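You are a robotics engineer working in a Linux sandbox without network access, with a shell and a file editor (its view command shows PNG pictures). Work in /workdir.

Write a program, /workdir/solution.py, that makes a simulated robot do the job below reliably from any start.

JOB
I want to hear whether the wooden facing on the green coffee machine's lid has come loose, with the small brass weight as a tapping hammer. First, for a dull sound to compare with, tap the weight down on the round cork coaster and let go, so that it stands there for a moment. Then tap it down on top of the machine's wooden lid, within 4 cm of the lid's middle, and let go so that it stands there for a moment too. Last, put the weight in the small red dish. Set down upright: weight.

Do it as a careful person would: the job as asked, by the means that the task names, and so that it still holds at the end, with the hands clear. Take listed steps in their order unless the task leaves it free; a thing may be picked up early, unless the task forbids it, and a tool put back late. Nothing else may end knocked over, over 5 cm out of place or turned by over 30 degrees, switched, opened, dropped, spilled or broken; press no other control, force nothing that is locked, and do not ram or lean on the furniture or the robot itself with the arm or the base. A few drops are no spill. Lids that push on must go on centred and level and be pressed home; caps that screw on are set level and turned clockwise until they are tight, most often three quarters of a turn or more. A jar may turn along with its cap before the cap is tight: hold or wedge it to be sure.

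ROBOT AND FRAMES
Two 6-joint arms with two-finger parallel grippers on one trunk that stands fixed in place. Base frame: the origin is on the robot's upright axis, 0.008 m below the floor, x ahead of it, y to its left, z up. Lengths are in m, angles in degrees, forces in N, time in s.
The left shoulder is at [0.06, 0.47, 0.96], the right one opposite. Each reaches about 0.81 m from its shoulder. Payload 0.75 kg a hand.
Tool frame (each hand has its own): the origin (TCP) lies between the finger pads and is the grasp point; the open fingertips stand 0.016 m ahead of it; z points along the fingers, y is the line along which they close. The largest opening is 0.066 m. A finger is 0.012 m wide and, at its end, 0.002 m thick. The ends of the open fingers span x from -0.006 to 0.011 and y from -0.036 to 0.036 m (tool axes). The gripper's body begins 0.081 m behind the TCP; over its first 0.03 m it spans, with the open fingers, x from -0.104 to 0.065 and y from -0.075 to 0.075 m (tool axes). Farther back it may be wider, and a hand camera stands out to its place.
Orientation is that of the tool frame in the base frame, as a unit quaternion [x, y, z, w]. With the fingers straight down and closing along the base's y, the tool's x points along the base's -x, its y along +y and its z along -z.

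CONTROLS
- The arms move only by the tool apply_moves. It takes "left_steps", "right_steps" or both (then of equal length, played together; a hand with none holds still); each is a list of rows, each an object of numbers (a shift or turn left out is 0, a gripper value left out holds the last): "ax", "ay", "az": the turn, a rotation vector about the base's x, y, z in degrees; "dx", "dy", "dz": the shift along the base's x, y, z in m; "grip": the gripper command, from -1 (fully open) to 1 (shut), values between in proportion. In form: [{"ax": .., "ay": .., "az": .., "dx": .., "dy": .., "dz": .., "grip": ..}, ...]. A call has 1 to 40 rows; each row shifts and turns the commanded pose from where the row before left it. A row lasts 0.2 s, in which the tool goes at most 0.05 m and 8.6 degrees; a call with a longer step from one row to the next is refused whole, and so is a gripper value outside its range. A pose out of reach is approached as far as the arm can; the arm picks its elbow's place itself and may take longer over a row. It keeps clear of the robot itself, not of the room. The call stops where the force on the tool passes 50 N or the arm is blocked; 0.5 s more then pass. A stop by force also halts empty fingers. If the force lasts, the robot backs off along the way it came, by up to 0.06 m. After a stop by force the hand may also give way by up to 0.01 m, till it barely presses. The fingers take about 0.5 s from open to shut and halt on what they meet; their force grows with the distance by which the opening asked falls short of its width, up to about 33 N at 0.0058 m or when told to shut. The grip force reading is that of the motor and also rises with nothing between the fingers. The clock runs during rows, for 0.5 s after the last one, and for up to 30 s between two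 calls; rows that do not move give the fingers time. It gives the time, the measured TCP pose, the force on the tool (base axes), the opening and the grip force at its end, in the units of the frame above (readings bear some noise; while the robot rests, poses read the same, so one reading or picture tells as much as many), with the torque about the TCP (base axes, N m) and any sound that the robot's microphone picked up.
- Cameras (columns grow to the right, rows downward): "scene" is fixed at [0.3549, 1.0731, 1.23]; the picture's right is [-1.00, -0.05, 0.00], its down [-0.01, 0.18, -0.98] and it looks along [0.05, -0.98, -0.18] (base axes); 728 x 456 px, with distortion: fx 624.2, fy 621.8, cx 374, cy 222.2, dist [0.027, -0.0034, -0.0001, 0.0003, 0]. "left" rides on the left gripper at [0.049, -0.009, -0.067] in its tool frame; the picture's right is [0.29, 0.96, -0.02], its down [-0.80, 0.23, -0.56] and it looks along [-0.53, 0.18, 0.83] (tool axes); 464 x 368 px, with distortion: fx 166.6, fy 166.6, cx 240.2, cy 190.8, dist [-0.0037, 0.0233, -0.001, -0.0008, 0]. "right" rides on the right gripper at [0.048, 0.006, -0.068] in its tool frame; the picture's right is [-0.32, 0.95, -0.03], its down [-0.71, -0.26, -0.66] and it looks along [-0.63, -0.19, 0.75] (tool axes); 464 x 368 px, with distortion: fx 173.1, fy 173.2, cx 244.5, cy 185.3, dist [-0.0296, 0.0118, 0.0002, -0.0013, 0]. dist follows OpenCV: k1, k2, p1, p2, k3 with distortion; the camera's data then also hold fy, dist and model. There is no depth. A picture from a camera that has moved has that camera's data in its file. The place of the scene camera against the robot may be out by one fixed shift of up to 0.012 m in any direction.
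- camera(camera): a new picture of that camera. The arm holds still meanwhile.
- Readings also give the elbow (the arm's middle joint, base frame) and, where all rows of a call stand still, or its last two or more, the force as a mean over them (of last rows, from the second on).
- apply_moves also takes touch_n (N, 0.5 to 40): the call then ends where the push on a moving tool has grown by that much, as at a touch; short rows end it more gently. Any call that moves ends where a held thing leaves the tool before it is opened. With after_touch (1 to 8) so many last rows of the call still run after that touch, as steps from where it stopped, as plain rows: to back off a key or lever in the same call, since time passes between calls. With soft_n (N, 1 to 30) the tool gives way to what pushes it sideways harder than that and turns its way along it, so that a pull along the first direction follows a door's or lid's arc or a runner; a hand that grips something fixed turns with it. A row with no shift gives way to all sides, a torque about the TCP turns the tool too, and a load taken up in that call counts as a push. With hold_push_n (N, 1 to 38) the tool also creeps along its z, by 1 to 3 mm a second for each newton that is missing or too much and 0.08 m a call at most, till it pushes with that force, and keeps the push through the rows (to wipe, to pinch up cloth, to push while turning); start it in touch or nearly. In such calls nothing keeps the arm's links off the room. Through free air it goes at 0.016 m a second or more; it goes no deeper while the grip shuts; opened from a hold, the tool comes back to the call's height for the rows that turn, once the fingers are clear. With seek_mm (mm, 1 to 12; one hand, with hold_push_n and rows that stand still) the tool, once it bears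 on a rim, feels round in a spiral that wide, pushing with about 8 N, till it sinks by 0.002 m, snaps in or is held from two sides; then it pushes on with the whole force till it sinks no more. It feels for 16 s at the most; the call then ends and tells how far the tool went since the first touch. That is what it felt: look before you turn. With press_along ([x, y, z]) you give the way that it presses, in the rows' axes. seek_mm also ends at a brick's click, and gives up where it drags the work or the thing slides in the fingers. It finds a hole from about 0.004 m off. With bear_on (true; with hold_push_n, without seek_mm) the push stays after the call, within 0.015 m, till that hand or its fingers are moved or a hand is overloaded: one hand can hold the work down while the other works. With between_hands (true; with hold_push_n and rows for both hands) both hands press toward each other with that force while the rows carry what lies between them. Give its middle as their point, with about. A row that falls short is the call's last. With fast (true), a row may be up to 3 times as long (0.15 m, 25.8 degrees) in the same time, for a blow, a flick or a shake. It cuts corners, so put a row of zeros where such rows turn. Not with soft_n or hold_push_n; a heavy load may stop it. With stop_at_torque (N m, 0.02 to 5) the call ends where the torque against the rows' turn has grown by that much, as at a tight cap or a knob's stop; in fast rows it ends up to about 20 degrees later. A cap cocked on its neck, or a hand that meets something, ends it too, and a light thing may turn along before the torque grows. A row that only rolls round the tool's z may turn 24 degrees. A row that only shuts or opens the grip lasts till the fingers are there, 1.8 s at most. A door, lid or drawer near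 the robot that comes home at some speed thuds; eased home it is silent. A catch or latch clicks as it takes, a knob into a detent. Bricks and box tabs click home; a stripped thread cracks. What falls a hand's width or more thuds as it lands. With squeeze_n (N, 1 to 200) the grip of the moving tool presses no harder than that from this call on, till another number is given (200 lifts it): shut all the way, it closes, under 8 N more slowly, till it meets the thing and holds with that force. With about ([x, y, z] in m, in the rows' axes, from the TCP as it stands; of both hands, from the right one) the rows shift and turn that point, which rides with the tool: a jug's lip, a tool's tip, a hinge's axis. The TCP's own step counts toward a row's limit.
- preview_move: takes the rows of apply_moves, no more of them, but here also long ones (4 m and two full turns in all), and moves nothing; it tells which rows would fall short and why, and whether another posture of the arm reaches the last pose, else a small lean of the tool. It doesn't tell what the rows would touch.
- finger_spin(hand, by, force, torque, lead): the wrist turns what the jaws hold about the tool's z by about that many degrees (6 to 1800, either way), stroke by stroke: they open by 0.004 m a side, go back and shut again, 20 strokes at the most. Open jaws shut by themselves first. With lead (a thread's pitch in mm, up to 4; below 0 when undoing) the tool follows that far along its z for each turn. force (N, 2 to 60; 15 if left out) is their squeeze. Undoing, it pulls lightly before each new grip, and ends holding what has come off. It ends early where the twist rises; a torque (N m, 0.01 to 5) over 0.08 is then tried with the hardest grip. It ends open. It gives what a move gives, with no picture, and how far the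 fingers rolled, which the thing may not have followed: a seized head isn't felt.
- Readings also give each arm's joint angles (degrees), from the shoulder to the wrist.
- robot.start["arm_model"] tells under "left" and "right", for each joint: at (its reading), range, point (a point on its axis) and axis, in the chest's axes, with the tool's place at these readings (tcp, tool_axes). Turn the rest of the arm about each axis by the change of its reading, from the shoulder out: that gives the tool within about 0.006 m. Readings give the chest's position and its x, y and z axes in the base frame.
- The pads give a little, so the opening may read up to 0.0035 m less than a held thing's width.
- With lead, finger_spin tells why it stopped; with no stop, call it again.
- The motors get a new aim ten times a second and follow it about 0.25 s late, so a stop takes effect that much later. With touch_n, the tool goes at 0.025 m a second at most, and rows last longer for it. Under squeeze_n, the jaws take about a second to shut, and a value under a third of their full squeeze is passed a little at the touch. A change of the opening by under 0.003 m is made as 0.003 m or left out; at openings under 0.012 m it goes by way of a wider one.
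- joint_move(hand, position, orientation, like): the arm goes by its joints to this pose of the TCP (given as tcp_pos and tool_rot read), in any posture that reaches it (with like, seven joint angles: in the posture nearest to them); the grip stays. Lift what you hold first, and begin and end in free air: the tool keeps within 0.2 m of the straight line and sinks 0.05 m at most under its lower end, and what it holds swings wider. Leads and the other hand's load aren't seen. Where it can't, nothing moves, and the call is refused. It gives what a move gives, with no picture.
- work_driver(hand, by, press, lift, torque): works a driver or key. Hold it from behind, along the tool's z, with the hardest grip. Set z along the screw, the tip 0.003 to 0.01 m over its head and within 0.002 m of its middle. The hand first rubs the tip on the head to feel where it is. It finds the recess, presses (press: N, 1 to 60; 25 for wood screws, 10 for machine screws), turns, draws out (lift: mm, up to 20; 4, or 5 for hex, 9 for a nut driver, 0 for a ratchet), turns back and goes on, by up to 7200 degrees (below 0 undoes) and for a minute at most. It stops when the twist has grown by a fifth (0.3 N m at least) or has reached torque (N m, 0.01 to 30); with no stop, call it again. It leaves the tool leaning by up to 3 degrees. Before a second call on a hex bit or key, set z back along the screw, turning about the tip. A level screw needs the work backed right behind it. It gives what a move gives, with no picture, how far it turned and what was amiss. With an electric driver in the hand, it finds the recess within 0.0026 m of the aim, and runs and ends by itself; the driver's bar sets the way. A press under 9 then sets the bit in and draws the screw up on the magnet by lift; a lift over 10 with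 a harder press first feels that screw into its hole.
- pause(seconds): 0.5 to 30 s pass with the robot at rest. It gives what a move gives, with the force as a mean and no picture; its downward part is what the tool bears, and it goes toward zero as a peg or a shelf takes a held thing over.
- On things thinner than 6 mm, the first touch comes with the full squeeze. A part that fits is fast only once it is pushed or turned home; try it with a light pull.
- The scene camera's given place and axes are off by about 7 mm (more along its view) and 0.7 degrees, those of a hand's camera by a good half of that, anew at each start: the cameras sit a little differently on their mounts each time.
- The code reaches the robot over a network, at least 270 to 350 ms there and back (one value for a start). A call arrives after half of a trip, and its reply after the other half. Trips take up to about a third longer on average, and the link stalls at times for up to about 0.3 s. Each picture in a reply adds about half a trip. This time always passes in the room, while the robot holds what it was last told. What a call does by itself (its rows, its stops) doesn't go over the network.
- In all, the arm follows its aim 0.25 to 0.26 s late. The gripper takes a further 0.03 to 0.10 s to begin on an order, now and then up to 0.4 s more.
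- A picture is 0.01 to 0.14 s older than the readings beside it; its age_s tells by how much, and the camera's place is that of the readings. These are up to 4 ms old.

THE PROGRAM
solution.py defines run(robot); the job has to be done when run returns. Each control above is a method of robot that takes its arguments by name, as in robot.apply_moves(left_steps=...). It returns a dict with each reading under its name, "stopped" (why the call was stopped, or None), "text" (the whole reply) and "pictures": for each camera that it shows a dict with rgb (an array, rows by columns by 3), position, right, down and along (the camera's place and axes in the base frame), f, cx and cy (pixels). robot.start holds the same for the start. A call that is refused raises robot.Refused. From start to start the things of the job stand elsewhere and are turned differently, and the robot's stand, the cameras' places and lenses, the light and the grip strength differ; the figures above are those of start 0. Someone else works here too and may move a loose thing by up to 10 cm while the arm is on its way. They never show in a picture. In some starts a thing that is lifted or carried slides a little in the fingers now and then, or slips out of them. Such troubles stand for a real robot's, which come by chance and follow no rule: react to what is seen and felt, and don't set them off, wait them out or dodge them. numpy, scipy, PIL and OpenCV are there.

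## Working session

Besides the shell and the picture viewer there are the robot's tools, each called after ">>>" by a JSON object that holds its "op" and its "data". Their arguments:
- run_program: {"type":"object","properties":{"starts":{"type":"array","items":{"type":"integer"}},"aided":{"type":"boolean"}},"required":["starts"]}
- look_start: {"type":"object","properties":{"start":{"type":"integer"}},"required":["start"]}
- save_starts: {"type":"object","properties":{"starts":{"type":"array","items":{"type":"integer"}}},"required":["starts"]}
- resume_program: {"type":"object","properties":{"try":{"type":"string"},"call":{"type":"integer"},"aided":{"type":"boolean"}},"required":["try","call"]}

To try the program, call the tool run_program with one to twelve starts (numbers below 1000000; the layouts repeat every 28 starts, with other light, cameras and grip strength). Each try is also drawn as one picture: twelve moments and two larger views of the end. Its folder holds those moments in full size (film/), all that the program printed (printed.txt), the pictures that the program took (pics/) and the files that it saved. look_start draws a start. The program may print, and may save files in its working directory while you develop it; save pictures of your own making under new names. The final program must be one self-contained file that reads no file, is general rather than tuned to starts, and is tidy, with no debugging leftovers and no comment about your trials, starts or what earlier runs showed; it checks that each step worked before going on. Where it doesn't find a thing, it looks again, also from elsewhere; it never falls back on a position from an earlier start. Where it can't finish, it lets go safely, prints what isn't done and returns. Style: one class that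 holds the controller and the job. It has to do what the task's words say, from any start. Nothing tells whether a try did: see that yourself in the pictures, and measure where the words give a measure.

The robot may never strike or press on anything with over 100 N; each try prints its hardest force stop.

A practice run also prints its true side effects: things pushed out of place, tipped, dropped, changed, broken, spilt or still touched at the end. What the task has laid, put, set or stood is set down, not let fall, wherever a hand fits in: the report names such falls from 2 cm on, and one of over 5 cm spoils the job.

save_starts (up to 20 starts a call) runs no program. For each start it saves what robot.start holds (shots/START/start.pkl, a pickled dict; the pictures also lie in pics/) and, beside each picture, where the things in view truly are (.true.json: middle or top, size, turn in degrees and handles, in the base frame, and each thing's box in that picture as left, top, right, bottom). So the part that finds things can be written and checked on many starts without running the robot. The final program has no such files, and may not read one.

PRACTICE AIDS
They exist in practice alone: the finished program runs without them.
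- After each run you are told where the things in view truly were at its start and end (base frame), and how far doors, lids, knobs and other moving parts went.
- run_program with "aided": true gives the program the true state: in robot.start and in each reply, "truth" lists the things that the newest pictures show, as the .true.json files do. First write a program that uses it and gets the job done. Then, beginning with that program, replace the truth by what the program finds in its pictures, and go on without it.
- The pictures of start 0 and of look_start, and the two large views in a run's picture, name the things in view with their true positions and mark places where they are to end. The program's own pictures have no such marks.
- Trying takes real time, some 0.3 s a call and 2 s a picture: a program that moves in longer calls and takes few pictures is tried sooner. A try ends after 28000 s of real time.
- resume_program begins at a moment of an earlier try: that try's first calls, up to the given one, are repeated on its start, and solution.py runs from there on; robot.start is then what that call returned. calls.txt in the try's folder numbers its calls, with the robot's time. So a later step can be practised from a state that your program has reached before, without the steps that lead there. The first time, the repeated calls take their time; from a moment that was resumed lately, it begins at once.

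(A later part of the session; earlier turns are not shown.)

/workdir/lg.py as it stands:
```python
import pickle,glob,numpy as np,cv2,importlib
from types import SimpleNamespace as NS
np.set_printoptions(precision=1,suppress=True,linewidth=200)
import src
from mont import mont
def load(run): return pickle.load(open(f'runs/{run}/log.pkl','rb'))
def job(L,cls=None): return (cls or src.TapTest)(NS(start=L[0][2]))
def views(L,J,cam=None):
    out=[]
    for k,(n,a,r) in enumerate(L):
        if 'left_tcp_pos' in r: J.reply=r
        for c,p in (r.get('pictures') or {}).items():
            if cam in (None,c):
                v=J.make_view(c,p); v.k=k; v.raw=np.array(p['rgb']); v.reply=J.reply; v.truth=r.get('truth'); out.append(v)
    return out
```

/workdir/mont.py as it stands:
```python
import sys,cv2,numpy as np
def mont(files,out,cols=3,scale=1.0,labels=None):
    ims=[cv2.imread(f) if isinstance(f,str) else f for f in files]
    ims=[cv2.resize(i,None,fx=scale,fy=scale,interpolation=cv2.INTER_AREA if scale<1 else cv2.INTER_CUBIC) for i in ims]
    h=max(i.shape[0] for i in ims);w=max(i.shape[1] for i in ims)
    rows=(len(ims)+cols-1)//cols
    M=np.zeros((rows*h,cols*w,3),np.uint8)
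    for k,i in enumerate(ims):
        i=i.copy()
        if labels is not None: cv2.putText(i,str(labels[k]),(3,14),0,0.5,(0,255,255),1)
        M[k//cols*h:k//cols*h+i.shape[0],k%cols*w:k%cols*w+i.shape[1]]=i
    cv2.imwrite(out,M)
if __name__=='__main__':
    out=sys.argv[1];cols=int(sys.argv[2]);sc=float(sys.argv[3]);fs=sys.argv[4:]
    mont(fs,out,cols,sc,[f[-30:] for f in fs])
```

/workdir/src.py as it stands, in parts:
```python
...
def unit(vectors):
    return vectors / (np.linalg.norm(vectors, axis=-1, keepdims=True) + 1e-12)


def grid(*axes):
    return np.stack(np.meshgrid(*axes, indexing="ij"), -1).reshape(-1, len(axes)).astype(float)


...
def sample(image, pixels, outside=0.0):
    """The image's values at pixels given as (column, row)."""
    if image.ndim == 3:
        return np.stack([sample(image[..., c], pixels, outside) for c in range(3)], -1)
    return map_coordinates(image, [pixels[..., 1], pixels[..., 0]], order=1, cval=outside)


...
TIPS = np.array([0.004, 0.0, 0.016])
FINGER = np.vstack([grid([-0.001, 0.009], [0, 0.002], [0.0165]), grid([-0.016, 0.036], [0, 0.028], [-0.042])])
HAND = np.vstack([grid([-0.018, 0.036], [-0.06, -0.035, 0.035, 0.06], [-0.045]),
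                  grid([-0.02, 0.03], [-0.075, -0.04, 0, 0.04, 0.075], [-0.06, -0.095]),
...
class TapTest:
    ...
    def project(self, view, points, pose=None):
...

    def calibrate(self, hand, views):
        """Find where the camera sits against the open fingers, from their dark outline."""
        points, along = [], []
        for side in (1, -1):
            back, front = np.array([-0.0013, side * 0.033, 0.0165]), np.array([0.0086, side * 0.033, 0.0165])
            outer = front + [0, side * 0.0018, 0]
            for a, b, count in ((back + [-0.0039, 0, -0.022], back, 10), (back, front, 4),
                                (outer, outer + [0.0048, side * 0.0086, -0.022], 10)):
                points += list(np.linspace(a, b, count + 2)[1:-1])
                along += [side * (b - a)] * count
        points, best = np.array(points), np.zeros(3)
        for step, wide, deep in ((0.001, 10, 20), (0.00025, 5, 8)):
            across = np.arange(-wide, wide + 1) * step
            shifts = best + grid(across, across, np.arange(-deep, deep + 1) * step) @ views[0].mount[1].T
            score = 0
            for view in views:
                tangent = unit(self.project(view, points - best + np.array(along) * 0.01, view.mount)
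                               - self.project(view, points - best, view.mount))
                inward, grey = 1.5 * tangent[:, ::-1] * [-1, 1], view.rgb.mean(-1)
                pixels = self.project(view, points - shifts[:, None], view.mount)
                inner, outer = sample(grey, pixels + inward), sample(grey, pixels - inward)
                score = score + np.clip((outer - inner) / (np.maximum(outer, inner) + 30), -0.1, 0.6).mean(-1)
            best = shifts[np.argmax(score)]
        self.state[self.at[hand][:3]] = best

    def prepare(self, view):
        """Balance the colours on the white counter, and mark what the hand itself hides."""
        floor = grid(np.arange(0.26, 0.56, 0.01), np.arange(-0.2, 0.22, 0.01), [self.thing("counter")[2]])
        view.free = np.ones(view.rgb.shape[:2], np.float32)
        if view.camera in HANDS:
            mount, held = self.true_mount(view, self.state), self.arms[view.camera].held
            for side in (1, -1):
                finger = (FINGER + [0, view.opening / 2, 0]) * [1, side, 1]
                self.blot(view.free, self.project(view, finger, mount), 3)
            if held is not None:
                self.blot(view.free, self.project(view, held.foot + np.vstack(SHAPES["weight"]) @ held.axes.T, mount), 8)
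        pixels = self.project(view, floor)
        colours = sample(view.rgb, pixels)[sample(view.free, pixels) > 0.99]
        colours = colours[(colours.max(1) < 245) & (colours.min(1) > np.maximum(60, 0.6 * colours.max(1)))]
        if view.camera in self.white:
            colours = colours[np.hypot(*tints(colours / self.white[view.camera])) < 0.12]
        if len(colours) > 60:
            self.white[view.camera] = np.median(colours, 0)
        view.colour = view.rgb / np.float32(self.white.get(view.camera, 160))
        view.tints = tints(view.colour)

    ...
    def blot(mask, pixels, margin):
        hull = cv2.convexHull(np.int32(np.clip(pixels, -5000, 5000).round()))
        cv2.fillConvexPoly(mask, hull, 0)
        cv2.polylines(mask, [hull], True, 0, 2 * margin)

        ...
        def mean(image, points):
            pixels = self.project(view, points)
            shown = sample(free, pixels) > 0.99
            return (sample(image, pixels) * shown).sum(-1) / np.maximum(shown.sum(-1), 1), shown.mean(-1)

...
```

View /workdir/tmp/a.png

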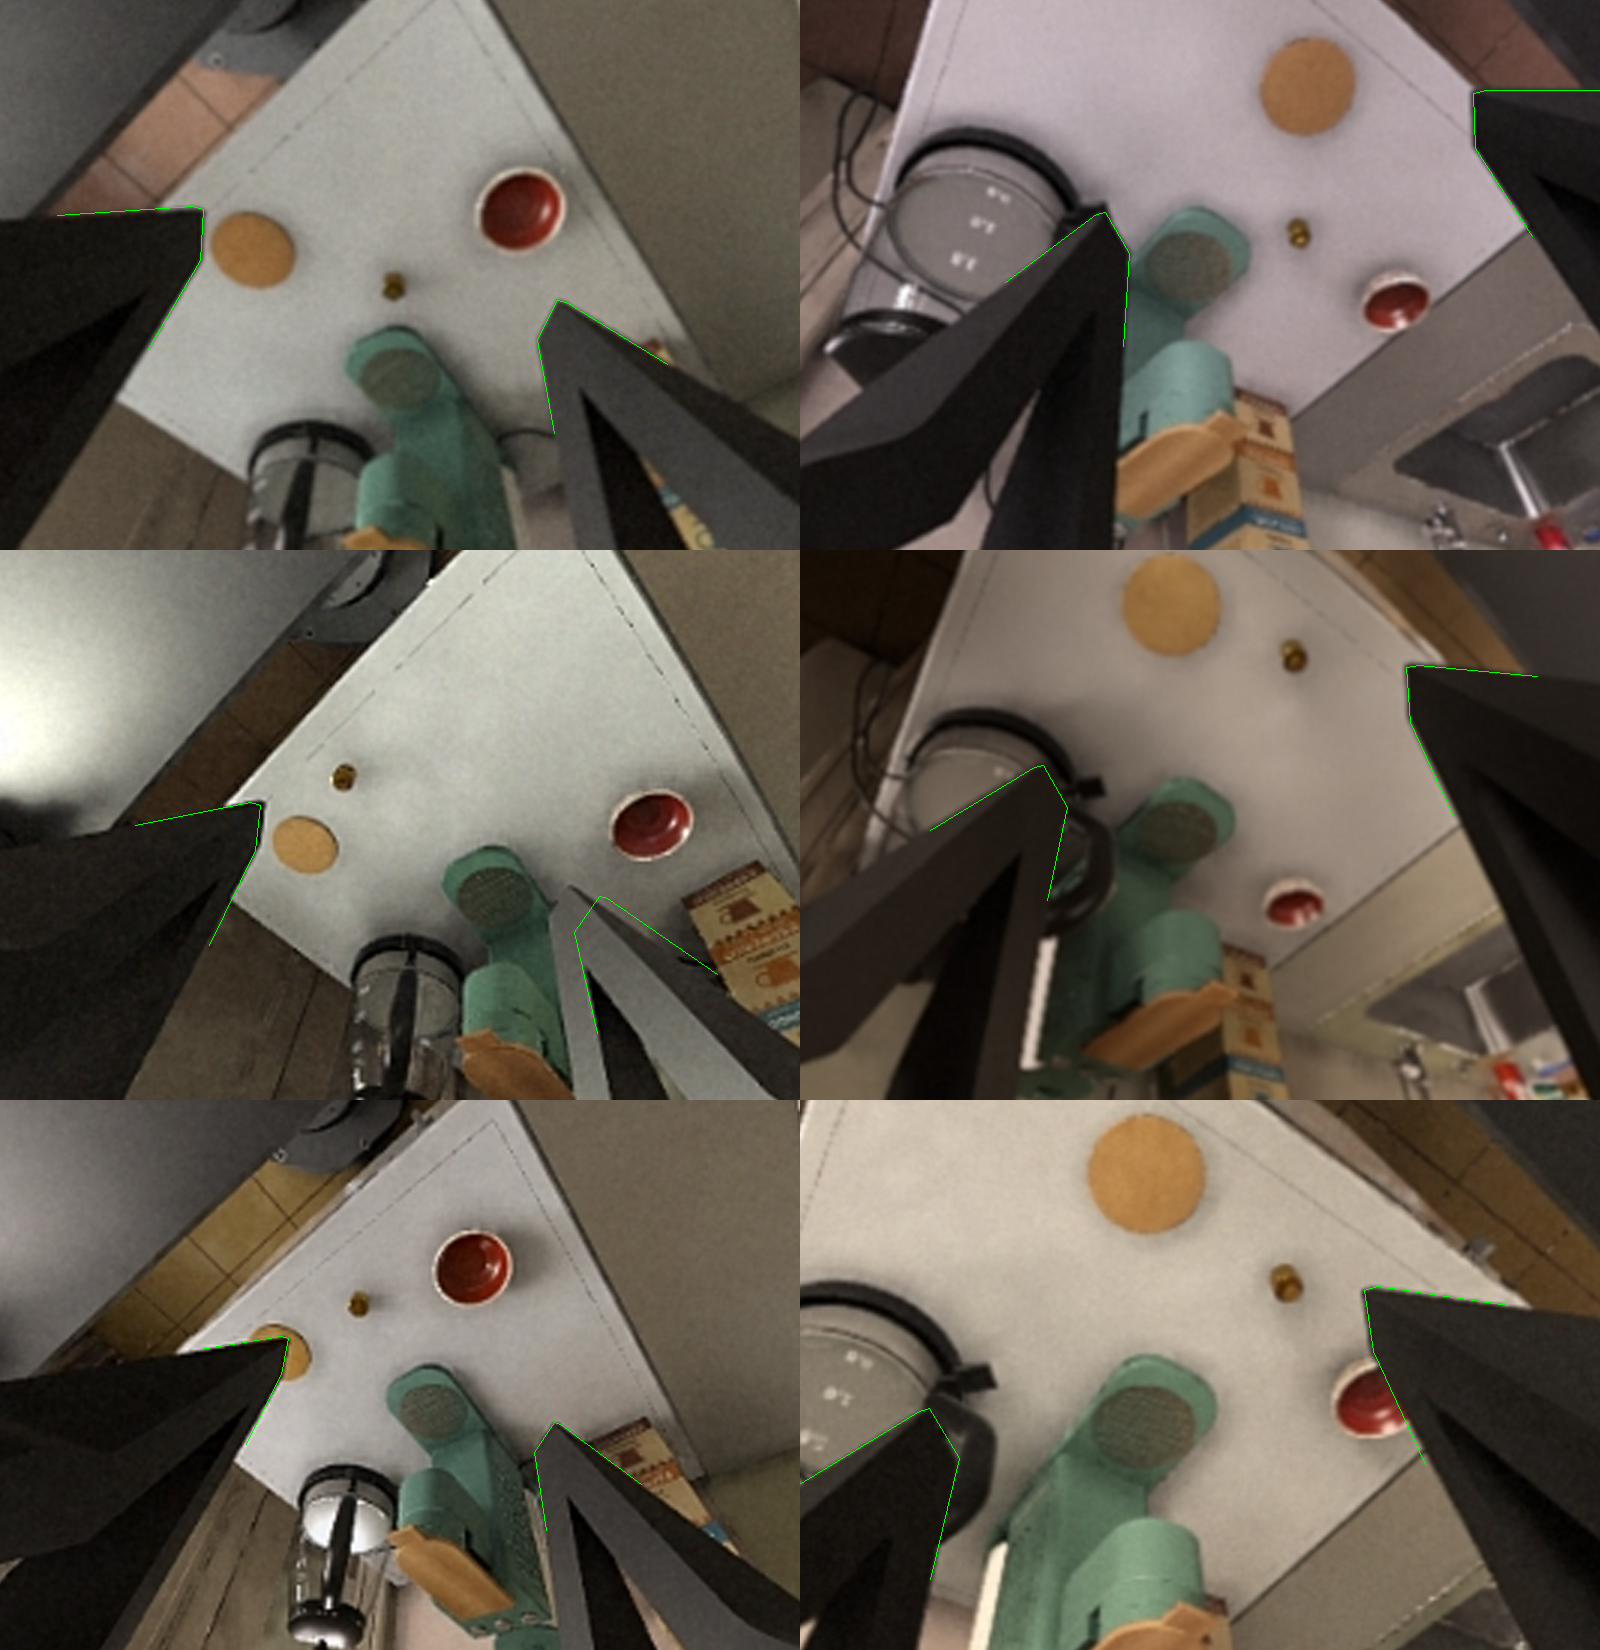

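```bash
cd /workdir && sed -i "s/00\[4-7\]/007/" t2.py && python3 t2.py
```

```text
[ 5. 33. -6.]
[ -0.2  33.  -25.6]
[ 13.3  33.  -36.9]
[-0.9 33.  16.3]
[ 8.7 33.  16.6]
0.4 12 17.239779580957524
0.5 7 24.158435379800576
0.53 11 23.72635665246563
0.55 7 28.146758250285234
0.56 7 26.035936702949638
0.57 25 31.1526884875126
0.58 53 36.78491538660923
0.59 37 40.10498722104272
0.595 28 39.08810560771653
0.6 12 39.08810560771653
```

View /workdir/tmp/a.png

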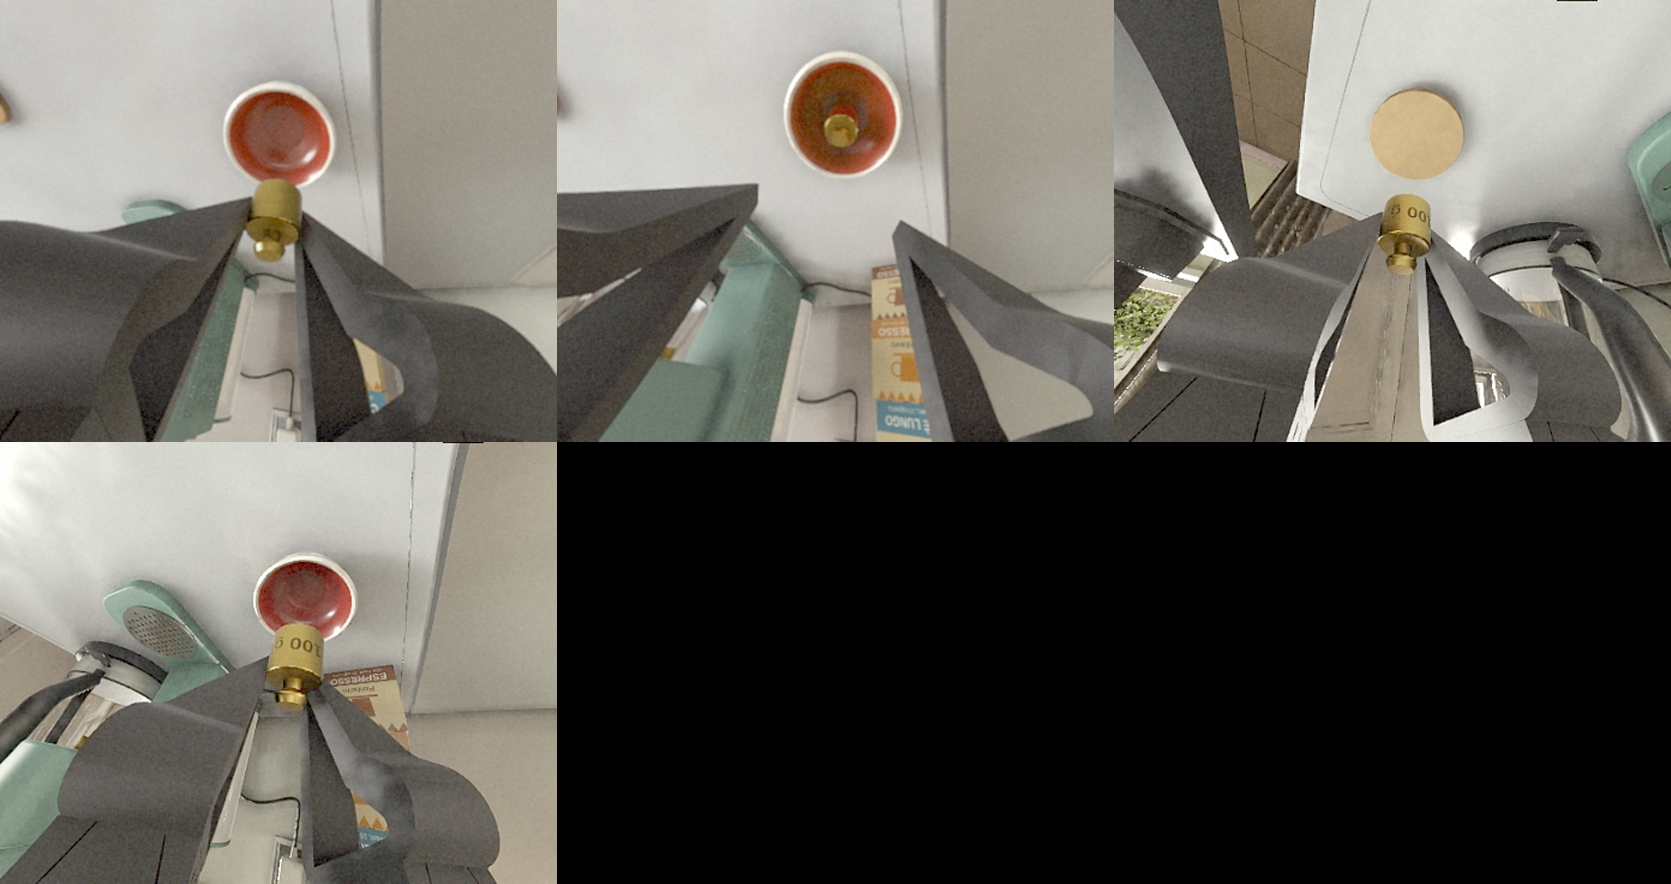

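```bash
cd /workdir && python3 - <<'EOF'
s=open('src.py').read()
a=s.index("FINGER = np.vstack");b=s.index("HAND = np.vstack")
s=s[:a]+'''FINGER = [np.vstack([grid([-0.001, 0.009], [0, 0.002], [0.0165]), grid([-0.009, 0.019], [0, 0.020], [-0.028])]),
          np.vstack([grid([-0.009, 0.019], [0, 0.034], [-0.028]), grid([-0.014, 0.024], [0, 0.046], [-0.036, -0.06])])]
FINGER_EDGES = 0.001 * np.array([[(-5.2, 0, -5.5), (-1.3, 0, 16.5)], [(-1.3, 0, 16.5), (8.6, 0, 16.5)],
                                 [(8.6, 1.8, 16.5), (13.4, 10.4, -5.5)],
                                 [(1.3, 0, -20), (5, 0, -6)], [(5, 0, -6), (8.7, 0, -20)]])
'''+s[b:]
a=s.index("    def calibrate");b=s.index("    def prepare")
s=s[:a]+'''    def calibrate(self, hand, views):
        """Find where the camera sits against the fingers, from their edges; mostly they are the darker."""
        edges = np.concatenate([FINGER_EDGES, FINGER_EDGES[:, ::-1] * [1, -1, 1]])
        sides = np.repeat([0.5, -0.5], len(FINGER_EDGES))[:, None] * [0, 1, 0]
        points, best = np.linspace(edges[:, 0], edges[:, 1], 7)[1:-1], np.zeros(3)
        for step, wide, deep in ((0.001, 11, 22), (0.00025, 5, 8)):
            across = np.arange(-wide, wide + 1) * step
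            shifts = best + grid(across, across, np.arange(-deep, deep + 1) * step) @ views[0].mount[1].T
            score = 0
            for view in views:
                ends = self.project(view, edges + sides[:, None] * view.opening - best, view.mount)
                inward, grey = 1.5 * unit(ends[:, 1] - ends[:, 0])[:, ::-1] * [-1, 1], view.rgb.mean(-1)
                pixels = self.project(view, points + sides * view.opening - shifts[:, None, None], view.mount)
                inner, outer = sample(grey, pixels + inward), sample(grey, pixels - inward)
                contrast = (outer - inner) / (np.maximum(outer, inner) + 30)
                score = score + np.abs(np.clip(contrast, -0.2, 0.5)).mean((1, 2))
            best = shifts[np.argmax(score)]
        self.state[self.at[hand][:3]] = best

'''+s[b:]
s=s.replace('''            for side in (1, -1):
                finger = (FINGER + [0, view.opening / 2, 0]) * [1, side, 1]
                self.blot(view.free, self.project(view, finger, mount), 3)
''','''            for part in FINGER:
                for side in (1, -1):
                    self.blot(view.free, self.project(view, (part + [0, view.opening / 2, 0]) * [1, side, 1], mount), 3)
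''')
open('src.py','w').write(s)
EOF
cat > t1.py <<'EOF'
from lg import *
import time
ims=[]
for run in ['007_start0','007_start4','007_start7']:
    L=load(run);J=job(L)
    for h in src.HANDS:
        V=views(L,J,h);nar=[v for v in V if v.opening<0.03][:1];out=[]
        for S in (V[:1],V[1:2],V[2:3],V[1:3],V[1:3]+nar):
            t=time.time();J.calibrate(h,S);out.append(J.state[J.at[h][:3]]*1e3)
        print(run,h,*out,'%.1f s'%(time.time()-t))
        v=(nar or V)[0];J.prepare(v);im=np.uint8((v.raw[...,::-1]/255.)**.5*255).copy()
        cv2.drawContours(im,cv2.findContours(np.uint8(v.free),1,1)[0],-1,(0,255,0),1);ims.append(im)
mont(ims,'tmp/a.png',3,1)
print(np.array(L[0][2]['arm_model']['left']['range']))
EOF
python3 t1.py
```

```text
007_start0 left [-0.7 -0.3  1.7] [-0.4 -0.1  2.8] [-0.5 -0.3  1.9] [-0.3 -0.1  2.2] [-0.3 -0.1  2.2] 0.6 s
007_start0 right [ 1.4 -2.7 -1.2] [ 0.8 -3.2 -1.8] [ 1.  -2.9 -2.2] [ 0.8 -2.9 -2. ] [ 1.1 -3.1 -2.2] 0.6 s
007_start4 left [1.4 4.9 3.3] [0.7 5.9 3.9] [1.3 5.7 3. ] [1.  5.8 3.4] [1.1 5.2 4.8] 0.6 s
007_start4 right [-5.5 -3.8  0.8] [-5.  -4.4 -0.3] [-4.7 -4.  -0.3] [-4.7 -4.  -0.3] [-4.7 -4.  -0.3] 0.3 s
007_start7 left [ 4.6 -3.8 -3.7] [ 5.  -3.8 -2.3] [ 4.5 -3.6 -2. ] [ 4.6 -3.7 -2.2] [ 4.4 -3.9 -2. ] 0.5 s
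007_start7 right [-5.1  1.7  3.6] [-0.2  0.1 -7.2] [-4.8  1.5  2.9] [-4.9  1.5  2.9] [-4.9  1.5  2.5] 0.6 s
[[-175.  175.]
 [-104.   70.]
 [   0.    0.]
 [   2.  178.]
 [-175.  175.]
 [-105.  126.]
 [-175.  175.]]
```

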